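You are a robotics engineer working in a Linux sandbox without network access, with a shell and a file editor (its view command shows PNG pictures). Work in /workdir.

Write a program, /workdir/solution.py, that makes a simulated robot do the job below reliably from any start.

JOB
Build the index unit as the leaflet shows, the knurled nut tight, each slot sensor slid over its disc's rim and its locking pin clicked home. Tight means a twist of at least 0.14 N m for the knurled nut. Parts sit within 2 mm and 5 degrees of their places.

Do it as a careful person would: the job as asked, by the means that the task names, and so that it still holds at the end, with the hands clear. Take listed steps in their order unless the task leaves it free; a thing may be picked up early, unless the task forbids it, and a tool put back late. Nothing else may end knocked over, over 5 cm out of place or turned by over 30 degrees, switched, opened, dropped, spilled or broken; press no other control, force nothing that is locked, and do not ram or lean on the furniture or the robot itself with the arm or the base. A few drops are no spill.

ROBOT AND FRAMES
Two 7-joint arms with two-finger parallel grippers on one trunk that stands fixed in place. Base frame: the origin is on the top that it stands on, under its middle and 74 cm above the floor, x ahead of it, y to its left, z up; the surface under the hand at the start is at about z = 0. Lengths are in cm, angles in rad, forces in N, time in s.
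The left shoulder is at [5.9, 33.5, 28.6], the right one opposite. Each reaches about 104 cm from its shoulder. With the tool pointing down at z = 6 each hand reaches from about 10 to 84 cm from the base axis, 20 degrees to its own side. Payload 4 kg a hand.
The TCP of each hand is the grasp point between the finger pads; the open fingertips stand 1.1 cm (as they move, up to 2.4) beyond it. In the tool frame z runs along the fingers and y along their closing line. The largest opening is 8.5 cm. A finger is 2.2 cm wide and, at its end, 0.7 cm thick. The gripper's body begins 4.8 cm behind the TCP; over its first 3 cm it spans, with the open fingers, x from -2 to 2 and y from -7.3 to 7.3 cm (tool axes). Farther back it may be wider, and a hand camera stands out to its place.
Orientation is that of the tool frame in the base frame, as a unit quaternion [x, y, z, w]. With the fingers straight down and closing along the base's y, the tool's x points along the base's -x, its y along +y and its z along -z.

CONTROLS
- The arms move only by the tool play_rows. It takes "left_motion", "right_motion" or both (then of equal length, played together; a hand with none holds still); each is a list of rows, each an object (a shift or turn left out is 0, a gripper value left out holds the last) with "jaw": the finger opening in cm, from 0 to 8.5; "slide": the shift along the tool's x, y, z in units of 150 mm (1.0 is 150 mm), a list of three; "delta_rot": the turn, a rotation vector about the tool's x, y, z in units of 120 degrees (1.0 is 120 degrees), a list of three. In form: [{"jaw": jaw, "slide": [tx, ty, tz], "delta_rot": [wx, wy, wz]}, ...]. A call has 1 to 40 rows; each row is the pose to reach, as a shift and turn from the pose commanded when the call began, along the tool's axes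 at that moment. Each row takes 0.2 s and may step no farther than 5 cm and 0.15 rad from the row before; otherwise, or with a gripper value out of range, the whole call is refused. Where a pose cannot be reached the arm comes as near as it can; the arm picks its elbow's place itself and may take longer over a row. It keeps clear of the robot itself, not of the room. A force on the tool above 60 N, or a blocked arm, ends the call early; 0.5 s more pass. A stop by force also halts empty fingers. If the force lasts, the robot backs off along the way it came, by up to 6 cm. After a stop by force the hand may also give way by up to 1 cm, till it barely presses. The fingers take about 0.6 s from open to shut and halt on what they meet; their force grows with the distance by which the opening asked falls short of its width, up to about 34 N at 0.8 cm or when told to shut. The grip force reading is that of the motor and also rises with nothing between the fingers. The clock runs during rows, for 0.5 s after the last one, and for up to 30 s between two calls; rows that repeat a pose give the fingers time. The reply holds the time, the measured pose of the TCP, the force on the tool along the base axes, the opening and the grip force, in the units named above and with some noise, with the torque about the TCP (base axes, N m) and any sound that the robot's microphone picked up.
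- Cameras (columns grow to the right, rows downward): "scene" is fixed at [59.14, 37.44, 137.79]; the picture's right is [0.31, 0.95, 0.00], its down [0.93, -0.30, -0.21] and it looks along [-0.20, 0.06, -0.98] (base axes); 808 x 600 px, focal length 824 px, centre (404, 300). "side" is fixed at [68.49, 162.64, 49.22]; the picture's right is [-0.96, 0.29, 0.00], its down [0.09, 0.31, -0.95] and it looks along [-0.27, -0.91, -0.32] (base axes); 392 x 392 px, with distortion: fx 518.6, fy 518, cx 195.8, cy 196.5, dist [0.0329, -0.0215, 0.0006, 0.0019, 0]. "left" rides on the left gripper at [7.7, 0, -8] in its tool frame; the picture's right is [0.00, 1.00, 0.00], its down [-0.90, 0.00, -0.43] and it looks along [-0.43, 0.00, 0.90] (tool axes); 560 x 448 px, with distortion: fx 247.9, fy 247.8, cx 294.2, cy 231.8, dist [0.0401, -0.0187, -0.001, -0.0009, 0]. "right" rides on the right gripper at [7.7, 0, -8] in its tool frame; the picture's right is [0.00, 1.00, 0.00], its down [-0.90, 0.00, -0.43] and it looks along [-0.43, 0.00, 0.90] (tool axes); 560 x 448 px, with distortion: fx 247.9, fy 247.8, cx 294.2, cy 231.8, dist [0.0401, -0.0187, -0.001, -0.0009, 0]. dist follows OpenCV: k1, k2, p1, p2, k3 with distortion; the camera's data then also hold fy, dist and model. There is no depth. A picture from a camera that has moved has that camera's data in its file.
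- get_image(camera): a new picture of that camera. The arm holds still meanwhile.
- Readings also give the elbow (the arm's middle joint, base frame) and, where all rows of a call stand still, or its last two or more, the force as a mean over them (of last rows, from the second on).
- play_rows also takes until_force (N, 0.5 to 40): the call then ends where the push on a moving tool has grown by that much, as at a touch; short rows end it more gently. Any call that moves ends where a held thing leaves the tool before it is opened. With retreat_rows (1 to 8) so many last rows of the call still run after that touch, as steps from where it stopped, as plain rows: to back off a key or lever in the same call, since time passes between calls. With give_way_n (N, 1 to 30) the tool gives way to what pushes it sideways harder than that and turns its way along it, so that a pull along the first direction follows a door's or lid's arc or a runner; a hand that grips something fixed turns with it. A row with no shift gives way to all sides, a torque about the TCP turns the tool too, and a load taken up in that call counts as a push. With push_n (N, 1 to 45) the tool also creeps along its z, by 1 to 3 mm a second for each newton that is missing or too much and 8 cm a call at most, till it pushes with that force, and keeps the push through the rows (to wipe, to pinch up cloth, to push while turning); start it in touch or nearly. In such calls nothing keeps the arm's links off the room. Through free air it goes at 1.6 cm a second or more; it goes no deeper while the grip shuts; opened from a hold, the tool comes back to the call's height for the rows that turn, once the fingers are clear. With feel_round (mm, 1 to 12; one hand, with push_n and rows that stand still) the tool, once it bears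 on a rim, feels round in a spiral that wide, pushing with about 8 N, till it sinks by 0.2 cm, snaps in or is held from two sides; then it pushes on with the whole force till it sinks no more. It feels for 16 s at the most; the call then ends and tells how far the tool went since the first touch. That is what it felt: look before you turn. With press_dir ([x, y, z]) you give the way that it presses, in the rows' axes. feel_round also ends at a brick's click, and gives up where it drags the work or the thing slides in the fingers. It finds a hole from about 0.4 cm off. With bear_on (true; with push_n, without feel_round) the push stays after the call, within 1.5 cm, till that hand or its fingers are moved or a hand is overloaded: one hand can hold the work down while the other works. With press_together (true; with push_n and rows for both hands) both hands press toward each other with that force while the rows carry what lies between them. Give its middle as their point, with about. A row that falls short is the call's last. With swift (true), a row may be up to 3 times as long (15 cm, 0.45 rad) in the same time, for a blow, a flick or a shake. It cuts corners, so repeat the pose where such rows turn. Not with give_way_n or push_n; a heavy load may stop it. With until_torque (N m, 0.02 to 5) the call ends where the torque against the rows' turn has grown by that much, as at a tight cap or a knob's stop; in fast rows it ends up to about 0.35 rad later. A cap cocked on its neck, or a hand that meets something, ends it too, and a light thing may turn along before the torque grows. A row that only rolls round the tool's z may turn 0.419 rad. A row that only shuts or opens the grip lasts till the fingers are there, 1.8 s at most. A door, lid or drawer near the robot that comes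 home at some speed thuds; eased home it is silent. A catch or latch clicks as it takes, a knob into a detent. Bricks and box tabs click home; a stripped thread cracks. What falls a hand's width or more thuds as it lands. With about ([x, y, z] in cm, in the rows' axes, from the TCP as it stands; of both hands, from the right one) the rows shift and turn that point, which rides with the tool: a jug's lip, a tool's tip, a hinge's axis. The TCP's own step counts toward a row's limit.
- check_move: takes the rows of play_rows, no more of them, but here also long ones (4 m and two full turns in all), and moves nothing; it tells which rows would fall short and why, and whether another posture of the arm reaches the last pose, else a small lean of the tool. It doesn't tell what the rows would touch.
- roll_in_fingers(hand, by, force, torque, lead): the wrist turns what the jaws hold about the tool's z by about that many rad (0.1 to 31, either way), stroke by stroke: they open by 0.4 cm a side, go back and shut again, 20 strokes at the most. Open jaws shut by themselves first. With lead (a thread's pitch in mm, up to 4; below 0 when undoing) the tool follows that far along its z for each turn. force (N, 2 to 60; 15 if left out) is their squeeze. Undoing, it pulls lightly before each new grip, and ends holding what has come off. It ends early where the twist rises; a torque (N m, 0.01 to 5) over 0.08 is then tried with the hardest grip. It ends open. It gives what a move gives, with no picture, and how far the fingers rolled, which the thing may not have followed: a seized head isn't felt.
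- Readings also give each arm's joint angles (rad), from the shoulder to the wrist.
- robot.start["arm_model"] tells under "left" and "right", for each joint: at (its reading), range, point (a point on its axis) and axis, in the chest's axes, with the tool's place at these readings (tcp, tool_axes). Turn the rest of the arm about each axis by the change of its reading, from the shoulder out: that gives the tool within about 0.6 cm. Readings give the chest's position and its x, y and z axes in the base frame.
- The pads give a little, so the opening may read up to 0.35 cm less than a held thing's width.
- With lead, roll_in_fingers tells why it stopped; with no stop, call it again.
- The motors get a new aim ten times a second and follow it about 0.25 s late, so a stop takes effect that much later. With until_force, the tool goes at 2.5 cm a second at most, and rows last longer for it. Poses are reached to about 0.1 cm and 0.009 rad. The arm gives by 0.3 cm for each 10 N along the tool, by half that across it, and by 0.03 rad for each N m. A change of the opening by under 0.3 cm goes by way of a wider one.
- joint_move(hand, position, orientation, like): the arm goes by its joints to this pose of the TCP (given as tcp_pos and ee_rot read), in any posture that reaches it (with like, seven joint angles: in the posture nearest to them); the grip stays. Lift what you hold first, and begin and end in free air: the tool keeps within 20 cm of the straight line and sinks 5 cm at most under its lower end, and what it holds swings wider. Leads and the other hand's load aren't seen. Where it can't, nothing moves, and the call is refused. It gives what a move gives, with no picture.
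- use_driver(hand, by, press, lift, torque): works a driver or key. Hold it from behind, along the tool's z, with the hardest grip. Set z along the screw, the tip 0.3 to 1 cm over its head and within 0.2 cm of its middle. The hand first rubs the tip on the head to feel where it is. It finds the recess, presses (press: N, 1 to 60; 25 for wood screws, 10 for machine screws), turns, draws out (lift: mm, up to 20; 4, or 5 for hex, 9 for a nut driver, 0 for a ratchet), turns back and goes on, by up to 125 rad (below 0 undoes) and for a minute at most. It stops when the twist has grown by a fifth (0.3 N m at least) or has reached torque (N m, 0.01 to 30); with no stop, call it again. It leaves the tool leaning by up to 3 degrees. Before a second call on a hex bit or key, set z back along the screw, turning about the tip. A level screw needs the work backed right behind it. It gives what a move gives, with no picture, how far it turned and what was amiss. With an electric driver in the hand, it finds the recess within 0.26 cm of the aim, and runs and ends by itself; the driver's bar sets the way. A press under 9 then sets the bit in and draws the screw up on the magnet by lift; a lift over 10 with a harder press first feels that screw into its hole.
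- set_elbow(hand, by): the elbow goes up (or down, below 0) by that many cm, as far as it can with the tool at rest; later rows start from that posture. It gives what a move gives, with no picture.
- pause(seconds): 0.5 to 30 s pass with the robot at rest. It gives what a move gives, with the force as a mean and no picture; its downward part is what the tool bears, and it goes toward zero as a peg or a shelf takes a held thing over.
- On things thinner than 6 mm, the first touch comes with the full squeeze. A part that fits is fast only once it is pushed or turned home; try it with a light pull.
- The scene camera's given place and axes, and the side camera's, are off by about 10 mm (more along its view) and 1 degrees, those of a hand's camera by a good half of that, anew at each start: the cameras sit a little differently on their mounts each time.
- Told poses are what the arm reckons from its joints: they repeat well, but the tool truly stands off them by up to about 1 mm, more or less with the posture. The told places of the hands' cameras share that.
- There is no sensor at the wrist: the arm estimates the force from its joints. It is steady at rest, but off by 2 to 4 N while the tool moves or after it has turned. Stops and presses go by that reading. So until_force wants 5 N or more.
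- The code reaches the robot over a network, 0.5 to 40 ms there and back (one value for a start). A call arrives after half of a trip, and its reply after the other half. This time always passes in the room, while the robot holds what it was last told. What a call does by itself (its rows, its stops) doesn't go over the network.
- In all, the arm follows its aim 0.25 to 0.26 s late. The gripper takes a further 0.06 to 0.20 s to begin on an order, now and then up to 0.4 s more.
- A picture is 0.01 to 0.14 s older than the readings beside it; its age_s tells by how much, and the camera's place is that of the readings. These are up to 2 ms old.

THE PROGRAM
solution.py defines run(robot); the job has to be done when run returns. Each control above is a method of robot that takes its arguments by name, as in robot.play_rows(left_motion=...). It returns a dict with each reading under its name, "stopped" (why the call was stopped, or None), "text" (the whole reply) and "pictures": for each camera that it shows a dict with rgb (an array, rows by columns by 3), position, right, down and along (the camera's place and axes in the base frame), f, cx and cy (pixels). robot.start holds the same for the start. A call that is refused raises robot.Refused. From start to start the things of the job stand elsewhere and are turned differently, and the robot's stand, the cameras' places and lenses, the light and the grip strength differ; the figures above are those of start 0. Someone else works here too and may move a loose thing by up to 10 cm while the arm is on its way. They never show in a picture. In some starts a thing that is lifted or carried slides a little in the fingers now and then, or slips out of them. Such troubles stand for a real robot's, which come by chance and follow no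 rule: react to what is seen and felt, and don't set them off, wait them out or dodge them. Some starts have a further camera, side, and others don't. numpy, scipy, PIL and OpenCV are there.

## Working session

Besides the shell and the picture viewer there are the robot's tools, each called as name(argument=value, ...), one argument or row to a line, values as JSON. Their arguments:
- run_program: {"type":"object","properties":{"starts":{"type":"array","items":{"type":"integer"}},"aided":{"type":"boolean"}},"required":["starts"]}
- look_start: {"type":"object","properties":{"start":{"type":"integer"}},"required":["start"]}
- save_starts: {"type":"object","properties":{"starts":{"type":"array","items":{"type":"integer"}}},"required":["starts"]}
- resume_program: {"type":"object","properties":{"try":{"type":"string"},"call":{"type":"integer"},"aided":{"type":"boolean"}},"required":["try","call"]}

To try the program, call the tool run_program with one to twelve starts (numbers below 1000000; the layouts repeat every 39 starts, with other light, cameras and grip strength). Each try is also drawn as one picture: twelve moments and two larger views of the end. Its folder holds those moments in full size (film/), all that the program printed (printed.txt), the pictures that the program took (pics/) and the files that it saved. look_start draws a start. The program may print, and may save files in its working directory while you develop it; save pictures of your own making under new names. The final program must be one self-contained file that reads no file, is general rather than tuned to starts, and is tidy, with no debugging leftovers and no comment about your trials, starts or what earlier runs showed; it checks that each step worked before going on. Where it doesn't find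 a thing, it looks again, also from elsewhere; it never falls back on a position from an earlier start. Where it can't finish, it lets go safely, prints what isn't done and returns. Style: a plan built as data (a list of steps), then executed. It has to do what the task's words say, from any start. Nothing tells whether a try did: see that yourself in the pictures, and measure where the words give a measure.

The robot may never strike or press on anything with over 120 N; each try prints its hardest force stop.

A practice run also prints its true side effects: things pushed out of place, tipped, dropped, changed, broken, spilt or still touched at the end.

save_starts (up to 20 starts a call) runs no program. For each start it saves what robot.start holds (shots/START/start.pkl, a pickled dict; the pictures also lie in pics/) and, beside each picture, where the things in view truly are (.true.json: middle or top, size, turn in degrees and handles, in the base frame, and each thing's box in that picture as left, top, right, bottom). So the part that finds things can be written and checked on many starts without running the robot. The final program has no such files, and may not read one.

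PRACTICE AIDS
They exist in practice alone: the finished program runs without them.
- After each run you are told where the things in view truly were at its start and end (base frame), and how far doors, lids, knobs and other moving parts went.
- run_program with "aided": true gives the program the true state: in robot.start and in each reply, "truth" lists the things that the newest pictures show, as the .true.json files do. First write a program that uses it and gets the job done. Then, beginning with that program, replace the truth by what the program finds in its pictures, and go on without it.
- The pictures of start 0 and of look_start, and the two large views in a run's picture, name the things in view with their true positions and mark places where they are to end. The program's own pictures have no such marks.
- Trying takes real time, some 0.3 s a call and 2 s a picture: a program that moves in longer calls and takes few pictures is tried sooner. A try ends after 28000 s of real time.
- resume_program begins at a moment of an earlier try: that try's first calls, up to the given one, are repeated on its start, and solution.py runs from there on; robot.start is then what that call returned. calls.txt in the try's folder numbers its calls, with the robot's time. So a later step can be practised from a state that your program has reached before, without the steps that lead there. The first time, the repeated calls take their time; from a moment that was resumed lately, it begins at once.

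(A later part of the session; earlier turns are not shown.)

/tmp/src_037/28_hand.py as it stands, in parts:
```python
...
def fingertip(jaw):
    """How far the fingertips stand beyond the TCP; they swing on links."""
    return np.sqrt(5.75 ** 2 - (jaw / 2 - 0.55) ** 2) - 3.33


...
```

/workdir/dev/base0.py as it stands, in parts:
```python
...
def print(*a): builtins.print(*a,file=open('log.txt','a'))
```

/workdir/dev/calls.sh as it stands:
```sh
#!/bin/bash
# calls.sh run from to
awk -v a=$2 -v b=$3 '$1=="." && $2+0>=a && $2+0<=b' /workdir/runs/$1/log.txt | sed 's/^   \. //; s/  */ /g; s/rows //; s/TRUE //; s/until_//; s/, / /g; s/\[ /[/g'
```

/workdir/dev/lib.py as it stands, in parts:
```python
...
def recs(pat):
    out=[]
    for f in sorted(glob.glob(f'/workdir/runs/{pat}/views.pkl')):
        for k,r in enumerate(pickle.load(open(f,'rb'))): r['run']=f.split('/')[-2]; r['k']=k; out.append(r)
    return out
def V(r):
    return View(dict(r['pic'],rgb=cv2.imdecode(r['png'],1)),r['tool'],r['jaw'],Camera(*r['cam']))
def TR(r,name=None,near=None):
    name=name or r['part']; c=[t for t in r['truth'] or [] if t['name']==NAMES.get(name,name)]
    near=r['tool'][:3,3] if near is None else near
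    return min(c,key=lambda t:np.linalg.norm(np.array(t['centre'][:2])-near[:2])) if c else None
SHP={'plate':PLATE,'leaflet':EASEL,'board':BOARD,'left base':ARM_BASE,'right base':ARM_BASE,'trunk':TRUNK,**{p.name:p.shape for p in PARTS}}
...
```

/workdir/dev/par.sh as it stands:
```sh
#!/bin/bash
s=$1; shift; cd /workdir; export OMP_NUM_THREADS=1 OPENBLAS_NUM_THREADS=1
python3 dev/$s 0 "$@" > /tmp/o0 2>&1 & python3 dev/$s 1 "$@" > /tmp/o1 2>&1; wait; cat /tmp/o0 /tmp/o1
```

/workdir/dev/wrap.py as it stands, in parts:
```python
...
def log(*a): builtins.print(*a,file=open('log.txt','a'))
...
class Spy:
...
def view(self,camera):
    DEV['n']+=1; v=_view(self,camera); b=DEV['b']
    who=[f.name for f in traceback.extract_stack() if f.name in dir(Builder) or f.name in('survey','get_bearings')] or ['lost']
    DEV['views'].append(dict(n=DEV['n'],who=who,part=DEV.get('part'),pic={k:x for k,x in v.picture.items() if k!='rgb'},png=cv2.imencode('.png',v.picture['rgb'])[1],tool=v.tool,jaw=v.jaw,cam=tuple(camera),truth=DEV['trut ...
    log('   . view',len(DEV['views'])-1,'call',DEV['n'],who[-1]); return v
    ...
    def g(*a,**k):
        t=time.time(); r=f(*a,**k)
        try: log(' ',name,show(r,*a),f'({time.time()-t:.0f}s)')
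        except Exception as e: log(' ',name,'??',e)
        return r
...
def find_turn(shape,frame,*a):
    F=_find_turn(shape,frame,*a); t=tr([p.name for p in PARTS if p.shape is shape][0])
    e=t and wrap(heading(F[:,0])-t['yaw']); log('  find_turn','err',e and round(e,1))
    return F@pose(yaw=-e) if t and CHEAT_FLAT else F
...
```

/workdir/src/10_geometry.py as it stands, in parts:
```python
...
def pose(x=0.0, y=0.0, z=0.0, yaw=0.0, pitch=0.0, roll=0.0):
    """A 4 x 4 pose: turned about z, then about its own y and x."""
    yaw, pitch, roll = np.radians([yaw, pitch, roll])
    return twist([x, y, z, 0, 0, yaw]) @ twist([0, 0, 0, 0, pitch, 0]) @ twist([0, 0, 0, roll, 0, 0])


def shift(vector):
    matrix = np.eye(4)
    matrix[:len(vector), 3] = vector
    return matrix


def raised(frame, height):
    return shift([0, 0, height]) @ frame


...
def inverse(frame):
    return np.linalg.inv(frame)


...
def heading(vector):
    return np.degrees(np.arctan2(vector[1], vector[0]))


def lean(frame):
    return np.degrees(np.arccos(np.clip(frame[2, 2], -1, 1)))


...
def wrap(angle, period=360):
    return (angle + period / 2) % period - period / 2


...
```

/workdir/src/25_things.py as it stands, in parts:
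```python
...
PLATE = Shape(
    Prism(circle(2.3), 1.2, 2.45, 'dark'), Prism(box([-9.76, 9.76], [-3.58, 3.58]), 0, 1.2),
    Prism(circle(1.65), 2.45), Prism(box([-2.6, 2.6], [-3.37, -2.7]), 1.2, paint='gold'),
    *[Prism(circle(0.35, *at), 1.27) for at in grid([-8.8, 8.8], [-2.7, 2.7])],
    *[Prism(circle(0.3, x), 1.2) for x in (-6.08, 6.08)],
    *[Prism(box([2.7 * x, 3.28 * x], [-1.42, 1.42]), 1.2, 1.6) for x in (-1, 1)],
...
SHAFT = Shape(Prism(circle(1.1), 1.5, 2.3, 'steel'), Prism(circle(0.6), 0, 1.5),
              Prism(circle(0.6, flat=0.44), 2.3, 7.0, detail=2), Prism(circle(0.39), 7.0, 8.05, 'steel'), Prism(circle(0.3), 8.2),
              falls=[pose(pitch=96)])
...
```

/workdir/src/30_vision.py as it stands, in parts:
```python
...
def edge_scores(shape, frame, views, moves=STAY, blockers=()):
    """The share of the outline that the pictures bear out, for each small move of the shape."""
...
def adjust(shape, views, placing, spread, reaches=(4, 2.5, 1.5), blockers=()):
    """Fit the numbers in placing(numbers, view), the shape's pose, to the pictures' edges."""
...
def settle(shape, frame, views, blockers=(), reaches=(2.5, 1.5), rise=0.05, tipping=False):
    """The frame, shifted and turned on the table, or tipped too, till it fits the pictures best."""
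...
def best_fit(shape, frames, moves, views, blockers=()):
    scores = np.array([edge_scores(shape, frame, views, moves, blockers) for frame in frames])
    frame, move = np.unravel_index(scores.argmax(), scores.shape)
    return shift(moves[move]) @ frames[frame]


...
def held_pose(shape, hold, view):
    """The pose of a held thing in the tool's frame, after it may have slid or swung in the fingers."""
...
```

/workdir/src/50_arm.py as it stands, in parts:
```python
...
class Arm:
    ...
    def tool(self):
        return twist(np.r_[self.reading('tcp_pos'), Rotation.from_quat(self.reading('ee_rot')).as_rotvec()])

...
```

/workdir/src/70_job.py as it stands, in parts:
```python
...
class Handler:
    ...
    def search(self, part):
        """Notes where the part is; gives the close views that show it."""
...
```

```bash
cd /workdir && n=$(grep -n 'plan_move' runs/045_start14/log.txt | sed -n 2p | cut -d: -f1); sed -n "$n,+26p" runs/045_start14/log.txt | sed 's/^   \. //; s/  */ /g; s/rows //; s/TRUE //; s/until_//; s/, / /g; s/\[ /[/g' | cut -c1-170; grep calibrate runs/045_start14/log.txt;  grep calibrate runs/045_start5/log.txt; n=$(grep -n 'plan_move' runs/045_start5/log.txt | sed -n 2p | cut -d: -f1); sed -n "$((n+6)),+22p" runs/045_start5/log.txt | sed 's/^   \. //; s/  */ /g; s/rows //; s/TRUE //; s/until_//; s/, / /g; s/\[ /[/g' | cut -c1-170
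```

```text
 plan_move [57.04 49.65 3.28] y-165 t0 -> [43. 40.3 4.97] y-165 t0 (2s)
68 140.8 {'jaw': 4.6} [52.7 42.92 7.89] y-162 t0 err [0.04 0.01 -0.03] F [1.1 2.2 1.9] -0.02 w 4.69 [57.2 49.6 0.8] y16.0 t0 z0.0 
69 142.0 swing [57.04 49.65 6.61] y-165 t0 err [-0.05 0.03 -0.01] F [1.8 2.1 2.2] 0.12 w 4.69 [57.2 49.6 0.8] y16.0 t0 z0.0 
view 25 call 70 pick
71 144.1 {'force': 10} [57.04 49.64 3.3 ] y-165 t0 err [-0.01 0.03 -0.01] F [-0.3 -1.7 0.2] -0.08 w 4.65 [57.2 49.6 0.8] y16.0 t0 z0.0 
72 145.5 {'jaw': 0.0} [57.04 49.64 3.3 ] y-165 t0 err [-0. 0.04 0.02] F [-0.2 -0.9 -0.1] -0.19 w 3.18 [57.2 49.7 0.8] y16.0 t0 z0.0 
73 147.2 [57.04 49.64 15. ] y-165 t0 err [0.02 -0.04 0.02] F [0.8 0.0 -2.5] -0.16 w 3.18 [57.2 49.6 12.5] y16.0 t0 z11.7 
74 149.3 swing [43.01 40.3 15. ] y-165 t0 err [-0.04 0.01 0.01] F [1.0 0.3 -2.1] -0.19 w 3.18 [43.1 40.3 12.5] y16.0 t0 z11.7 
75 150.6 [43.01 40.3 7.29] y-165 t0 err [0.01 -0.02 -0.05] F [0.2 -2.0 -0.3] -0.02 w 3.18 [43.2 40.3 4.7] y16.0 t0 z3.9 
view 26 call 76 check_hold
 held_pose [0. 0. 0.02] 0.1 was [43. 40.28 3.95] y0.1 l0.1 [43.2 40.3 4.7] y16.0 t0 z3.9 (0s)
77 151.8 [43.01 40.3 6.12] y-165 t0 err [-0.01 -0.03 -0.01] F [0.7 -0.2 -1.4] -0.03 w 3.18 [43.2 40.3 3.6] y16.0 t0 z2.8 
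78 154.1 {'force': 12} [43.01 40.3 4.22] y-165 t0 err [-0.16 0.01 1.16] F [-2.9 -0.1 1.4] -0.09 w 3.18 stopped in row 9 (left hand): the force [43.1 40.3 2.9] y16.0 t11 z
 lower gap 0.36 (4s)
79 154.8 [42.85 40.31 5.88] y-165 t0 err [0.25 -0.04 0.02] F [-0.2 -0.4 -1.6] -0.36 w 3.18 [43.3 40.2 3.4] y16.0 t9 z2.4 
view 27 call 80 check_hold
 held_pose [-0. 0. 0.] -0.1 was [43.09 40.27 2.58] y0.1 l0.1 [43.3 40.2 3.4] y16.0 t9 z2.4 (0s)
81 155.6 [43.11 40.3 5.68] y-165 t0 err [0.14 0.1 0.08] F [-3.7 0.6 0.7] -0.24 w 3.18 [43.4 40.4 3.3] y16.0 t9 z2.2 
82 158.1 {'force': 12} [43.11 40.3 4.22] y-165 t0 err [0.2 0.11 0.74] F [1.1 0.5 1.9] 0.25 w 3.18 stopped in row 10 (left hand): the force [43.3 40.3 3.2] y18.0 t18 z1.9 
 lower gap -0.06 (4s)
83 158.8 [43.31 40.41 4.96] y-164 t0 err [-0.03 -0.04 0.02] F [1.2 2.3 2.1] 0.18 w 3.18 [43.3 40.3 3.2] y18.0 t18 z1.9 
84 159.7 {'jaw': 4.2} [43.31 40.41 4.96] y-164 t0 err [-0.05 -0.11 -0.07] F [1.0 0.1 1.1] 0.16 w 4.2 [43.3 40.3 3.2] y19.0 t16 z1.9 
85 161.0 [43.31 40.41 8.24] y-164 t0 err [-0.03 -0.13 -0.01] F [2.0 0.7 1.6] -0.03 w 4.2 [43.3 40.3 3.2] y19.0 t16 z1.9 
view 28 call 86 move
 move True [43.3 40.3 3.2] y19.0 t16 z1.9 (42s)
STEP fit shaft call 86 real 328
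87 162.6 [43.31 40.41 14. ] y-164 t0 err [-0.04 -0.1 0. ] F [1.8 -0.6 0.1] 0.02 w 4.2 [17.9 42.7 4.1] y80.0 t0 z0.0 
  calibrate 9 [ 0.03 -0.03  0.32  0.73  0.22  0.75] [1.12 1.14 1.2 ] [43.04 40.37  0.  ] y-134.8 l0.0 (3s)
  calibrate 18 [-0.02  0.04  0.36  0.75  0.2   0.75] [1.15 1.19 1.23] [43.  40.3  0. ] y-134.7 l0.0 (9s)
  calibrate 9 [ 0.05  0.25  0.72 -0.08 -0.44  0.  ] [1.3  1.28 1.26] [43.11 40.26  0.  ] y-135.2 l0.0 (2s)
  calibrate 18 [ 0.11  0.15  0.95  0.   -0.47 -0.08] [1.34 1.32 1.29] [43.12 40.32  0.  ] y-135.0 l0.0 (10s)
86 193.2 [34.8 55. 15. ] y-75 t0 err [-0.03 -0.01 0.02] F [-0.2 0.7 -0.5] 0.01 w 3.17 [34.7 55.1 12.6] y52.0 t4 z11.6 
87 199.3 swing [43.11 40.33 15. ] y-210 t-0 err [0.03 -0.02 -0.04] F [-0.6 3.6 -0.3] 0.1 w 3.17 [43.2 40.3 12.5] y-83.0 t3 z11.6 
88 200.7 [43.11 40.33 7.24] y-210 t-0 err [-0.06 -0.01 0. ] F [-0.2 1.1 -0.6] 0.13 w 3.17 [43.1 40.3 4.8] y-83.0 t3 z3.9 
view 30 call 89 check_hold
 held_pose [0.02 0. -0. ] 0.9 was [43.05 40.31 4. ] y-135.0 l0.2 [43.1 40.3 4.8] y-83.0 t3 z3.9 (0s)
90 201.8 [43.14 40.32 6.03] y-210 t1 err [-0.05 -0.04 0.02] F [-0.5 0.6 0.2] 0.19 w 3.17 [43.1 40.3 3.6] y-83.0 t3 z2.7 
91 204.0 {'force': 12} [43.14 40.32 4.13] y-210 t1 err [-0.11 0.06 1.38] F [-3.0 1.1 -2.9] -0.14 w 3.17 stopped in row 8 (left hand): the force [43.1 40.3 3.0] y-83.0 t7 
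 lower gap 0.58 (4s)
92 204.7 [43.03 40.38 6.01] y-210 t1 err [0.15 -0.11 0.07] F [-0.4 -0.1 -2.5] -0.1 w 3.17 [43.2 40.2 3.6] y-84.0 t7 z2.6 
view 31 call 93 check_hold
 held_pose [0.01 0. 0. ] 0.3 was [43.18 40.28 2.85] y-134.9 l0.2 [43.2 40.2 3.6] y-84.0 t7 z2.6 (0s)
94 205.5 [43.07 40.24 5.81] y-210 t1 err [0.1 -0.11 0.03] F [-1.8 2.3 -1.1] -0.06 w 3.17 [43.2 40.1 3.4] y-84.0 t7 z2.3 
95 207.3 {'force': 12} [43.07 40.24 4.13] y-210 t1 err [0.08 0.07 1.49] F [-0.1 -2.8 -1.0] -0.03 w 3.17 stopped in row 7 (left hand): the force [43.2 40.3 3.2] y-84.0 t8 
 lower gap 0.69 (3s)
96 208.0 [43.15 40.31 6.12] y-210 t1 err [-0.03 -0.11 -0.02] F [0.1 -1.5 -1.8] -0.05 w 3.17 [43.2 40.2 3.7] y-84.0 t8 z2.6 
view 32 call 97 check_hold
 held_pose [0. 0. 0.01] 0.0 was [43.12 40.21 2.87] y-135.4 l0.4 [43.2 40.2 3.7] y-84.0 t8 z2.6 (0s)
98 208.8 [43.21 40.24 5.93] y-210 t1 err [0.03 -0.1 0.02] F [0.7 -1.6 -1.5] 0.02 w 3.17 [43.3 40.1 3.5] y-84.0 t7 z2.4 
99 210.6 {'force': 12} [43.21 40.24 4.14] y-210 t1 err [0.06 -0.05 1.57] F [-0.8 1.3 0.6] -0.13 w 3.17 stopped in row 6 (left hand): the force [43.3 40.2 3.3] y-84.0 t9 z
 lower gap 0.77 (3s)
100 211.3 [43.27 40.19 6.21] y-210 t1 err [-0.07 -0.07 -0.01] F [-0.9 -2.8 -1.0] -0.13 w 3.17 [43.2 40.1 3.8] y-84.0 t9 z2.6 
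view 33 call 101 check_hold
 held_pose [0.01 0. -0. ] 0.2 was [43.16 40.11 2.96] y-134.9 l0.3 [43.2 40.1 3.8] y-84.0 t9 z2.6 (0s)
```

```bash
cd /workdir && cat > dev/a6.py <<'E'
import glob,re,numpy as np
A=[]
for f in glob.glob('/workdir/runs/0[34][0-9]_*/log.txt'):
    L=[l for l in open(f) if re.match(r'   \. \d+ ',l) and ' err ' in l]
    for a,b in zip(L,L[1:]):
        if 'stopped in row' in a and 'stopped' not in b and 'rows' in b and 'jaw' not in b:
            e=[np.array(re.search(r'err \[(.*?)\]',x)[1].split(),float) for x in (a,b)]; g=[np.array(re.search(r'\[([-\d. ]*?)\] y',x)[1].split(),float) for x in (a,b)]
            if abs(g[1][2]-g[0][2]-e[0][2])>.25: A.append(np.r_[e[0],e[1]])
A=np.array(A); print(len(A))
for k in 0,1: print(np.polyfit(A[:,k],A[:,3+k],1),A[:,k].std(),A[:,3+k].std(),(A[:,k]+A[:,3+k]).std())
print(A[:,5].mean(),A[:,5].std())
E
python3 dev/a6.py; grep -h -o "stopped in row.*" runs/0[012]*/{log,printed}.txt 2>/dev/null | cut -c1-330 | awk 'length>100' | head -3
for f in runs/0{37,40,41,45}_*/log.txt; do echo -n "$(echo $f | cut -c6-8,15-16 | tr -d /) "; awk '/^STEP/{s=$2=="fit"?substr($3,1,4):""} /lower gap/{if(s!=p)printf " %s", s; p=s; if(c[s]++<4) printf " %s",$3}' $f | sed 's/0\././g'; echo; done
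```

```text
187
[ 0.24493535 -0.01045626] 0.11555413518011794 0.09414842107482926 0.16958127356678782
[-0.06630465 -0.00013741] 0.08621657650359091 0.06218375336617018 0.10155979887663422
0.08171122994652406 0.42494700774638344
stopped in row 4 (left hand): the held thing left the tool; the commanded pose is now the measured one
stopped in row 9 (left hand): the held thing left the tool; the commanded pose is now the measured one
stopped in row 9 (left hand): the held thing left the tool; the commanded pose is now the measured one
0370  bear -.02 shaf -.01 pull -.02 slot -.03 spac -.07 home -.09 nut -.07 shor -.02 tall .00 firs -.15 seco -.08
03713  bear -.02 shaf .14 pull -.00 slot -.07
03717  bear -.04
03729  bear -.02 shaf -.00 pull .05 slot .07 spac -.05 home .09 nut .14 shor .10 .13 tall .02 -.66 .54 -.68
03730  bear .01 shaf .01 pull -.03 slot -.04 spac -.05 home -.09 nut -.04 .04 shor -.06 tall .07 firs -.05 seco -.12
03731 
03735  bear .01 shaf .25 -.08 pull -.04 slot -.00 spac -.06 home .01 nut -.00 shor -.10 tall -.06 firs .34 .19 .20 .15
03737  bear .03 shaf -.08 pull .00 slot -.05 spac -.00 home -.05 nut -.02 shor -.01 tall .35 .18 .42
0374  bear .00 shaf .14 pull .06 slot .03 spac -.02 home -.09 nut .03 shor .09 tall .03 firs -.05 seco .01
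0377  bear .04 shaf .09 pull .03 slot .06 spac .06 home -.00 nut .05 shor .05 tall -.07 firs .05 seco .06
04013  bear -.05 shaf -.02 pull .05 slot -.02 spac -.04 home -.04 nut .03 shor .04 .42 .03 tall .47 .06 firs .27 seco -.12
04035  bear .03 shaf .05 pull -.03 slot -.04 spac -.02 home .02 nut -.02 shor .33 -.07 tall .39 -.01 firs .40 seco -.31 -.27
04117  bear -.01
0412  bear .15 shaf .26 -.48 pull .15 slot .16 spac .15 home .15 nut -.44 -.47 .13 shor .56 .18 tall -.54 .13 .68 .28
04129  bear .01 shaf 1.41 1.58 1.54 1.51 pull .01 slot -.13 spac -.07 home -.06 nut -.10 shor -.03 .43 .05 tall .43 .03
04130  bear .07 shaf .05 pull .09 slot .01 spac -.05 home -.03 nut .01 shor .33 -.05 tall .38 -.01 firs -.27 seco -.09
04131  bear -.01
04137  bear .02 shaf .15 pull .05 slot -.00 spac -.02 home -.06 nut -.05 shor .44 .03 tall .07 .52 .11
0417  bear .04 shaf 1.71 .95 .97 .09 pull -.03 slot -.06 spac .01 home -.03 nut -.05 shor .04 -.01 -.00 .01
0418  bear -.01 shaf .03 pull .01 slot .09 spac -.03 home -.01 nut -.03 shor -.51 -.50 -.52 -.55
04514  bear .36 -.06
04529 
0453  bear .02
04531  bear .02
0455  bear .58 .69 .77 .69
0459  bear .02 shaf -.50 -.13 pull -.50 -.06 slot -.09 spac .00 home -.11 shor -.47 .36 -.04 tall -.06 .40 .00 seco -.13
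```

```bash
cd /workdir && cat > dev/t19.py <<'E'
# relative offsets in the view just above the seat
from lib import *
for f in sorted(glob.glob(f'/workdir/runs/{sys.argv[2]}/views.pkl'))[int(sys.argv[1])::2]:
    R=recs(f.split('/')[-2]); out=''; done=set()
    for r in R:
        n=r['part']
        if n in ('bearing','shaft') and n not in done and 'insert' in r['who'] and r['who'][-1]=='check_hold':
            done.add(n); v=V(r); P=r['things']['plate']; S=SHP[n]; H=v.tool@r['hold']; T=v.tool[:3,:3]; T=pose(yaw=heading(-T[:,0]))[:3,:3]
            d=adjust(PLATE,[v],lambda x,_:shift([x[0],x[1],x[2]])@P,[.3,.3,.001],(3,1.5),[(S,H)])
            d3=adjust(PLATE,[v],lambda x,_:shift([x[0],x[1],x[2]])@P,[.3,.3,.3],(3,1.5),[(S,H)])
            h=adjust(S,[v],lambda x,_:shift([x[0],x[1],x[2]])@H,[.3,.3,.001],(3,1.5))
            h3=adjust(S,[v],lambda x,_:shift([x[0],x[1],x[2]])@H,[.3,.3,.3],(3,1.5))
            F=lambda a:' '.join('%3.0f'%x for x in 100*a)
            out+=f' | {n[:4]} P {F((d@T)[:2])} ({F(d3@T)}) H {F((h@T)[:2])} ({F(h3@T)}) rel {F(((h-d)@T)[:2])}'
    print(r['run'][:3],'%2s'%r['run'][9:],out,flush=True)
E
dev/par.sh t19.py '04[015]*'
```

```text
040 13  | bear P  -2  -2 ( -4   1  11) H  -1   0 (  2   0  -3) rel   1   3 | shaf P   3  -2 ( -2   0  13) H   5   0 (  6   0  -1) rel   2   2
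041 17  | bear P   1   0 ( -2   1   7) H  -2   1 ( -8   0   7) rel  -3   0
041 29  | bear P   1  -2 ( -4   1  17) H  -4  -1 ( -8  -1   5) rel  -5   1 | shaf P  -1  -1 ( -1  -0   4) H   2   0 (  8  -2 -10) rel   2   2
041 31  | bear P  -4   2 ( -4   4   7) H   1  -0 (  0  -0   2) rel   5  -2
041  7  | bear P   5  -1 ( -6   2  13) H  13  -1 ( 11  -1   1) rel   8   0 | shaf P   0  -2 ( -2  -1   8) H  -8   0 (-11   0   4) rel  -8   3
045 14  | bear P   3  -4 (  3  -0  13) H  -2  -0 ( -2  -0   1) rel  -5   4
045  3  | bear P  -2  -3 ( -2  -4  -5) H   3   1 ( -0   1   4) rel   5   3
045  5  | bear P   9   2 ( -1   5  22) H   1   2 (  9   2 -10) rel  -8   0
040 35  | bear P  -0  -3 ( -3  -1  10) H   3   1 ( -1   1   6) rel   4   5 | shaf P  -0  -3 ( -2  -1   7) H  -2   2 ( 15  -0 -16) rel  -2   4
041  2  | bear P   3  -5 (  1  -0  25) H   1  -3 ( -0  -3   2) rel  -2   3 | shaf P   9  -1 (  3  -1  21) H   9  -7 ( 12  -5  -0) rel  -0  -6
041 30  | bear P   8   8 (  5   9   8) H   5   2 ( 10   2  -7) rel  -2  -6 | shaf P  -3  -1 ( -5   1  17) H  -2  -7 (  6  -3  -8) rel   1  -6
041 37  | bear P   6  -4 (  4  -0  10) H  -3   0 ( -3   0   1) rel  -9   4 | shaf P   9  -1 (  2   3  17) H  15  -1 ( 18  -1  -3) rel   6  -0
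041  8  | bear P   1  -2 ( -2   4  10) H   3   1 (  3   1   0) rel   2   3 | shaf P   1  -1 ( -3   4  14) H  10   1 ( 12   1  -1) rel   9   2
045 29 
045 31  | bear P   1  -1 (  0   1  11) H   1  -0 ( -1  -0   2) rel  -1   1
045  9  | bear P   1  -2 (  1  -1   3) H   3  -1 ( -4  -1  11) rel   2   1 | shaf P  11   5 ( 10   5  -0) H   3  -5 (  0  -4 -10) rel  -8 -10
```

```bash
cd /workdir && dev/calls.sh 045_start5 91 150 | grep -v view | sed -E 's/stopped in row [0-9]* \(left hand\): the force//; s/ F \[.*\] [-0-9.]* w [0-9.]*//; s/y-2[01][0-9] //; s/^([0-9]+) [0-9.]+/\1/; s/\{.force.: 12\}/PUSH/; s/ y-?[0-9.]+ t/ t/' | awk 'NR%3!=0' | cut -c1-100; grep -n -A14 'STEP fit shaft' runs/041_start29/log.txt | head -0; a=$(grep -B1 'lower gap 1.41' runs/041_start29/log.txt | awk 'NR==1{print $2}'); dev/calls.sh 041_start29 $((a-1)) $((a+30)) | sed -E 's/stopped in row [0-9]* \(left hand\): the force//; s/ F \[.*\] [-0-9.]* w [0-9.]*//; s/^([0-9]+) [0-9.]+/\1/; s/\{.force.: 9\}/PUSH/; s/ y-?[0-9.]+ t/ t/g' | cut -c1-100
```

```text
91 PUSH [43.14 40.32 4.13] t1 err [-0.11 0.06 1.38]  [43.1 40.3 3.0] t7 z2.0 
92 [43.03 40.38 6.01] t1 err [0.15 -0.11 0.07] [43.2 40.2 3.6] t7 z2.6 
95 PUSH [43.07 40.24 4.13] t1 err [0.08 0.07 1.49]  [43.2 40.3 3.2] t8 z2.1 
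96 [43.15 40.31 6.12] t1 err [-0.03 -0.11 -0.02] [43.2 40.2 3.7] t8 z2.6 
99 PUSH [43.21 40.24 4.14] t1 err [0.06 -0.05 1.57]  [43.3 40.2 3.3] t9 z2.1 
100 [43.27 40.19 6.21] t1 err [-0.07 -0.07 -0.01] [43.2 40.1 3.8] t9 z2.6 
103 PUSH [43.22 40.38 4.14] t1 err [-0.04 -0.09 1.49]  [43.2 40.3 3.2] t9 z2.0 
104 [43.18 40.29 6.13] t1 err [-0.06 0.01 0.01] [43.2 40.3 3.7] t9 z2.6 
107 PUSH [43.09 40.37 4.13] t2 err [-0.05 0.01 1.06]  [43.1 40.3 2.7] t8 z1.6 
108 [43.04 40.38 5.69] t2 err [0.02 0.02 0. ] [43.1 40.4 3.3] t8 z2.2 
111 PUSH [43.03 40.16 4.13] t2 err [0. 0.2 1.1]  [43.1 40.4 2.8] t10 z1.6 
112 [43.03 40.36 5.73] t2 err [0.05 -0.17 0. ] [43.1 40.2 3.3] t11 z2.1 
115 PUSH [43.17 40.1 4.14] t2 err [0.07 0.05 1.5 ]  [43.3 40.1 3.3] t12 z2.0 
116 [43.24 40.15 6.14] t1 err [-0.13 -0.29 -0.07] [43.1 39.8 3.7] t12 z2.5 
119 PUSH [43.31 40.16 4.05] t2 err [0.04 -0.07 1.61]  [43.3 40.1 3.3] t11 z2.1 
120 [43.35 40.09 6.16] t2 err [-0.14 -0.13 -0.09] [43.2 39.9 3.7] t11 z2.5 
123 PUSH [43.37 40.3 4.04] t2 err [-0.14 -0.08 1.53]  [43.3 40.2 3.2] t11 z2.0 
124 [43.23 40.22 6.07] t2 err [-0.05 -0.05 -0.06] [43.2 40.1 3.6] t11 z2.4 
127 PUSH [43.31 40.44 4.06] t2 err [-0.07 -0.16 1.53]  [43.2 40.3 3.2] t11 z2.0 
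128 [43.24 40.28 6.09] t2 err [0.13 0.07 -0.07] [43.4 40.3 3.6] t11 z2.4 
131 PUSH [43.17 40.5 4.06] t2 err [-0.06 -0.11 1.43]  [43.1 40.4 3.1] t12 z1.9 
132 [43.11 40.39 5.99] t2 err [0.13 0.22 0.03] [43.3 40.6 3.7] t12 z2.4 
135 PUSH [43.03 40.44 4.05] t2 err [0.14 0.05 1.72]  [43.2 40.5 3.4] t11 z2.2 
136 [43.17 40.49 6.27] t2 err [-0.01 0.19 0. ] [43.2 40.7 3.9] t11 z2.7 
139 PUSH [42.97 40.3 4.04] t2 err [0.05 0.08 1.18]  [43.1 40.4 2.9] t11 z1.6 
140 [43.02 40.38 5.72] t2 err [-0.07 0.06 0. ] [43.0 40.4 3.4] t11 z2.1 
143 PUSH [42.94 40.07 4.04] t2 err [0.09 0.3 1.2 ]  [43.0 40.4 2.9] t12 z1.6 
144 [43.03 40.37 5.74] t2 err [-0.04 -0.21 0.04] [43.0 40.1 3.4] t12 z2.2 
147 PUSH [43.09 39.99 4.03] t2 err [0.08 0.01 1.65]  [43.2 40.0 3.4] t12 z2.1 
148 [43.17 40. 6.18] t2 err [-0.02 -0.04 0.04] [43.2 40.0 3.9] t12 z2.7 
77 [36.04 33.26 9.02] t-0 err [0.02 0.01 0.27] [36.1 33.3 8.0] t0 z3.9 
78 PUSH [36.04 33.26 6.57] t-0 err [-0.06 0.02 2.06]  [35.9 33.3 7.9] t3 z3.8 
79 [35.98 33.28 9.13] t0 err [0.03 -0.03 -0.06] [35.9 33.2 8.4] t3 z4.2 
81 [36.15 33.23 8.84] t0 err [0.02 0.01 -0.04] [36.1 33.2 8.1] t3 z3.9 
82 PUSH [36.15 33.23 6.48] t0 err [0.06 0.01 2.23]  [36.1 33.2 8.0] t3 z3.8 
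83 [36.21 33.24 9.21] t0 err [0.08 -0.03 -0.06] [36.2 33.2 8.5] t3 z4.3 
85 [36.09 33.35 9.01] t1 err [-0.05 -0. -0.07] [35.9 33.3 8.3] t3 z4.1 
86 PUSH [36.09 33.35 6.48] t1 err [0.01 -0. 2.19]  [36.0 33.3 8.0] t3 z3.8 
87 [36.1 33.35 9.17] t0 err [-0.02 -0.02 -0.01] [36.0 33.3 8.5] t3 z4.3 
89 [35.97 33.28 8.97] t1 err [0. -0.04 0.02] [35.8 33.2 8.3] t2 z4.2 
90 PUSH [35.97 33.28 6.48] t1 err [0.04 -0.08 2.16]  [35.9 33.2 7.9] t2 z3.8 
91 [36.01 33.2 9.14] t1 err [-0.07 0.01 -0.05] [35.8 33.2 8.4] t2 z4.3 
93 [36.05 33.16 8.97] t1 err [-0.09 0.07 -0.03] [35.8 33.2 8.3] t2 z4.1 
94 PUSH [36.05 33.16 6.51] t1 err [0. 0.06 2.13]  [35.9 33.2 7.9] t2 z3.8 
95 [36.05 33.22 9.14] t1 err [-0.05 -0.01 -0.03] [35.9 33.2 8.4] t2 z4.3 
97 [36.26 33.21 8.91] t1 err [-0.06 -0.02 -0.05] [36.1 33.2 8.2] t3 z4.0 
98 PUSH [36.26 33.21 6.48] t1 err [-0.01 -0.01 2.23]  [36.1 33.2 8.0] t3 z3.9 
99 [36.25 33.2 9.21] t0 err [-0.03 -0.02 -0.04] [36.1 33.2 8.5] t3 z4.3 
101 [36.24 33.36 9. ] t1 err [-0.06 -0.02 -0.03] [36.0 33.3 8.3] t2 z4.2 
102 PUSH [36.24 33.36 6.47] t1 err [-0.01 0. 2.23]  [36.1 33.3 8.0] t2 z3.9 
103 [36.23 33.36 9.2 ] t1 err [-0.04 -0.02 -0.03] [36.0 33.3 8.5] t2 z4.3 
105 [36.12 33.45 9.01] t1 err [0.01 0.04 -0.02] [36.0 33.5 8.3] t3 z4.2 
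106 PUSH [36.12 33.45 6.48] t1 err [-0.07 0.03 2.18]  [35.9 33.5 8.0] t3 z3.8 
107 [36.05 33.48 9.16] t0 err [0.08 -0.08 0.03] [36.0 33.4 8.5] t3 z4.3 
```

```bash
cd /workdir && cat > dev/t20.py <<'E'
# swing of a held part
from lib import *
def free(shape,hold,view):
    pads=pose(z=fingertip(view.jaw)-.6)
    def placing(n,_=None): return raised(view.tool@pads@pose(n[0],pitch=n[2])@inverse(pads)@hold,n[1])
    slides=np.outer(np.arange(-.9,.9,.03),[0,0,1])
    hold=inverse(view.tool)@best_fit(shape,[placing([0,0,a]) for a in range(-18,19,2)],slides,[view])
    return placing(adjust(shape,[view],placing,[.05,.3,5],(3,1.5)))
for pat in sys.argv[2].split(',')[int(sys.argv[1])::2]:
    R=recs(pat); out={}; first={}
    for r in R:
        n=r['part']
        if r['who'][-1]=='check_hold' and 'insert' in r['who'] and len(out.setdefault(n,[]))<7:
            v=V(r); S=SHP[n]; h=first.setdefault(n,r['hold']); F=free(S,h,v); G=v.tool@held_pose(S,h,v); d=inverse(v.tool)@F-h
            out[n].append(f"{TR(r)['tilt']}:{lean(F):.0f}({d[0,3]*100:.0f},{100*(edge_scores(S,F,[v])[0]-edge_scores(S,G,[v])[0]):.0f})")
    print(pat[:3],pat[9:],*[n[:4]+' '+' '.join(o) for n,o in out.items()])
E
dev/par.sh t20.py 041_start29,045_start5,045_start14,041_start7,041_start2,040_start13,040_start35,041_start30,041_start37,041_start8
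```

```text
041 29 bear 0:0(2,0) shaf 0:3(20,10) 3:5(31,22) 3:5(31,15) 3:5(31,14) 2:4(31,17) 2:5(33,18) 3:5(32,19) pull 0:0(-0,0) slot 0:1(3,1) spac 0:3(-3,-2) home 0:1(0,-0) nut 0:2(-3,-2)
045 14 bear 0:0(3,0) 9:9(22,22)
041 2 bear 0:0(-0,0) shaf 0:13(80,15) 0:9(-56,6) pull 0:0(-3,0) slot 0:1(-0,-0) spac 0:10(-15,5) home 0:1(2,-0) nut 2:0(1,1)
040 35 bear 0:0(3,0) shaf 1:15(93,15) pull 0:0(-2,0) slot 0:1(2,-0) spac 0:1(-1,0) home 0:2(-2,-2) nut 0:1(-0,-1) firs 1:1(39,2) seco 2:7(16,-3)
041 37 bear 0:1(3,0) shaf 0:19(126,7) pull 0:1(-2,0) slot 0:1(2,1) spac 0:4(-4,-6) home 0:0(6,1) nut 1:1(1,-0)
045 5 bear 3:4(11,3) 7:7(21,19) 8:9(24,19) 9:10(28,24) 9:9(26,23) 8:9(27,22) 11:11(33,23)
041 7 bear 0:0(-3,0) shaf 1:4(-27,12) 1:4(23,19) 1:4(25,18) 2:3(22,14) 1:57(18,8) pull 0:1(-3,0) slot 0:0(-1,0) spac 0:2(-2,-2) home 0:1(2,-0) nut 0:0(1,0)
040 13 bear 0:1(3,-0) shaf 0:14(90,5) pull 0:0(-1,-0) slot 0:0(0,0) spac 0:8(-11,1) home 0:0(-2,0) nut 0:0(1,-0) firs 0:0(18,0) seco 0:1(-3,-1)
041 30 bear 0:1(2,0) shaf 0:14(91,9) pull 0:0(-2,0) slot 0:0(-1,1) spac 0:2(-3,-1) home 0:0(0,-0) nut 1:0(0,-0) firs 0:7(-34,-5) seco 0:1(-4,-1)
041 8 bear 0:0(-2,0) shaf 0:2(7,1) pull 0:0(-2,0) slot 0:0(-0,0) spac 0:2(-2,-2) home 0:1(5,2) nut 1:2(-3,-3)
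```

```bash
cd /workdir && cat > dev/t21.py <<'E'
# swing of the held shaft with its flat known
from lib import *
exec(open('/workdir/dev/t20.py').read().split('for pat')[0])
for pat in sys.argv[2].split(',')[int(sys.argv[1])::2]:
    R=[r for r in recs(pat) if r['part']=='shaft']; out=[]; h=None; S=SHAFT
    for k,r in enumerate(R):
        if r['who'][-1]=='pick':
            vs=[V(q) for q in R[k-2:k+1]]; F0=settle(S,r['things']['shaft'],vs,rise=.3); F1=find_turn(S,F0,vs); F1=settle(S,F1,vs,rise=.3); out.append(f"turn err {wrap(heading(F1[:,0])-TR(r)['yaw']):.0f} d {100*(F1-F0)[:3,3].round(2)}")
        if r['who'][-1]=='check_hold' and 'insert' in r['who'] and len(out)<7:
            v=V(r)
            if h is None:
                h=r['hold']@inverse(F0)@F1; out.append(f"flat.y {-h[1,1]:.2f} jaw {r['jaw']} turned {wrap(TR(r)['yaw']-heading((v.tool@h)[:,0])):.0f}"); h[1,3]=np.sign(-h[1,1])*max(1.2-r['jaw'],0)/2
            F=free(S,h,v); G=v.tool@held_pose(S,h,v); d=inverse(v.tool)@F-h
            out.append(f"{TR(r)['tilt']}:{lean(F):.0f}/{lean(G):.0f}({d[0,3]*100:.0f},{100*(edge_scores(S,F,[v])[0]-edge_scores(S,G,[v])[0]):.0f})")
    print(pat[:3],pat[9:],*out)
E
dev/par.sh t21.py 041_start29,041_start7,041_start2,040_start13,040_start35,041_start30,041_start37,041_start8
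```

```text
041 29 turn err 0 d [-0. -0.  7.] flat.y -0.72 jaw 1.22 turned -1 0:3/0(20,9) 3:5/0(30,21) 3:4/1(24,14) 3:5/0(31,14) 2:4/0(31,18)
041 2 turn err -14 d [-2.  3.  8.] flat.y -0.98 jaw 1.05 turned 14 0:11/0(71,13) 0:13/0(82,9)
040 35 turn err -4 d [-3.  2. -5.] flat.y -0.53 jaw 1.16 turned 3 1:15/0(92,5)
041 37 turn err 1 d [1. 5. 3.] flat.y 0.26 jaw 1.2 turned -1 0:19/0(127,8)
041 7 turn err -1 d [-0.  2. 11.] flat.y -0.57 jaw 1.15 turned -4 1:17/0(105,6) 1:4/0(23,14) 1:10/0(59,20) 2:10/0(66,13) turn err 172 d [-2. -5. -1.] turn err 126 d [ -4.  -5. -10.]
040 13 turn err 2 d [0. 0. 0.] flat.y 0.71 jaw 1.22 turned -2 0:14/0(90,5)
041 30 turn err -177 d [-2. -3. -6.] flat.y 0.98 jaw 1.05 turned 169 0:19/0(123,16)
041 8 turn err -1 d [-0. -1.  3.] flat.y 0.02 jaw 1.16 turned 1 0:2/1(12,0)
```

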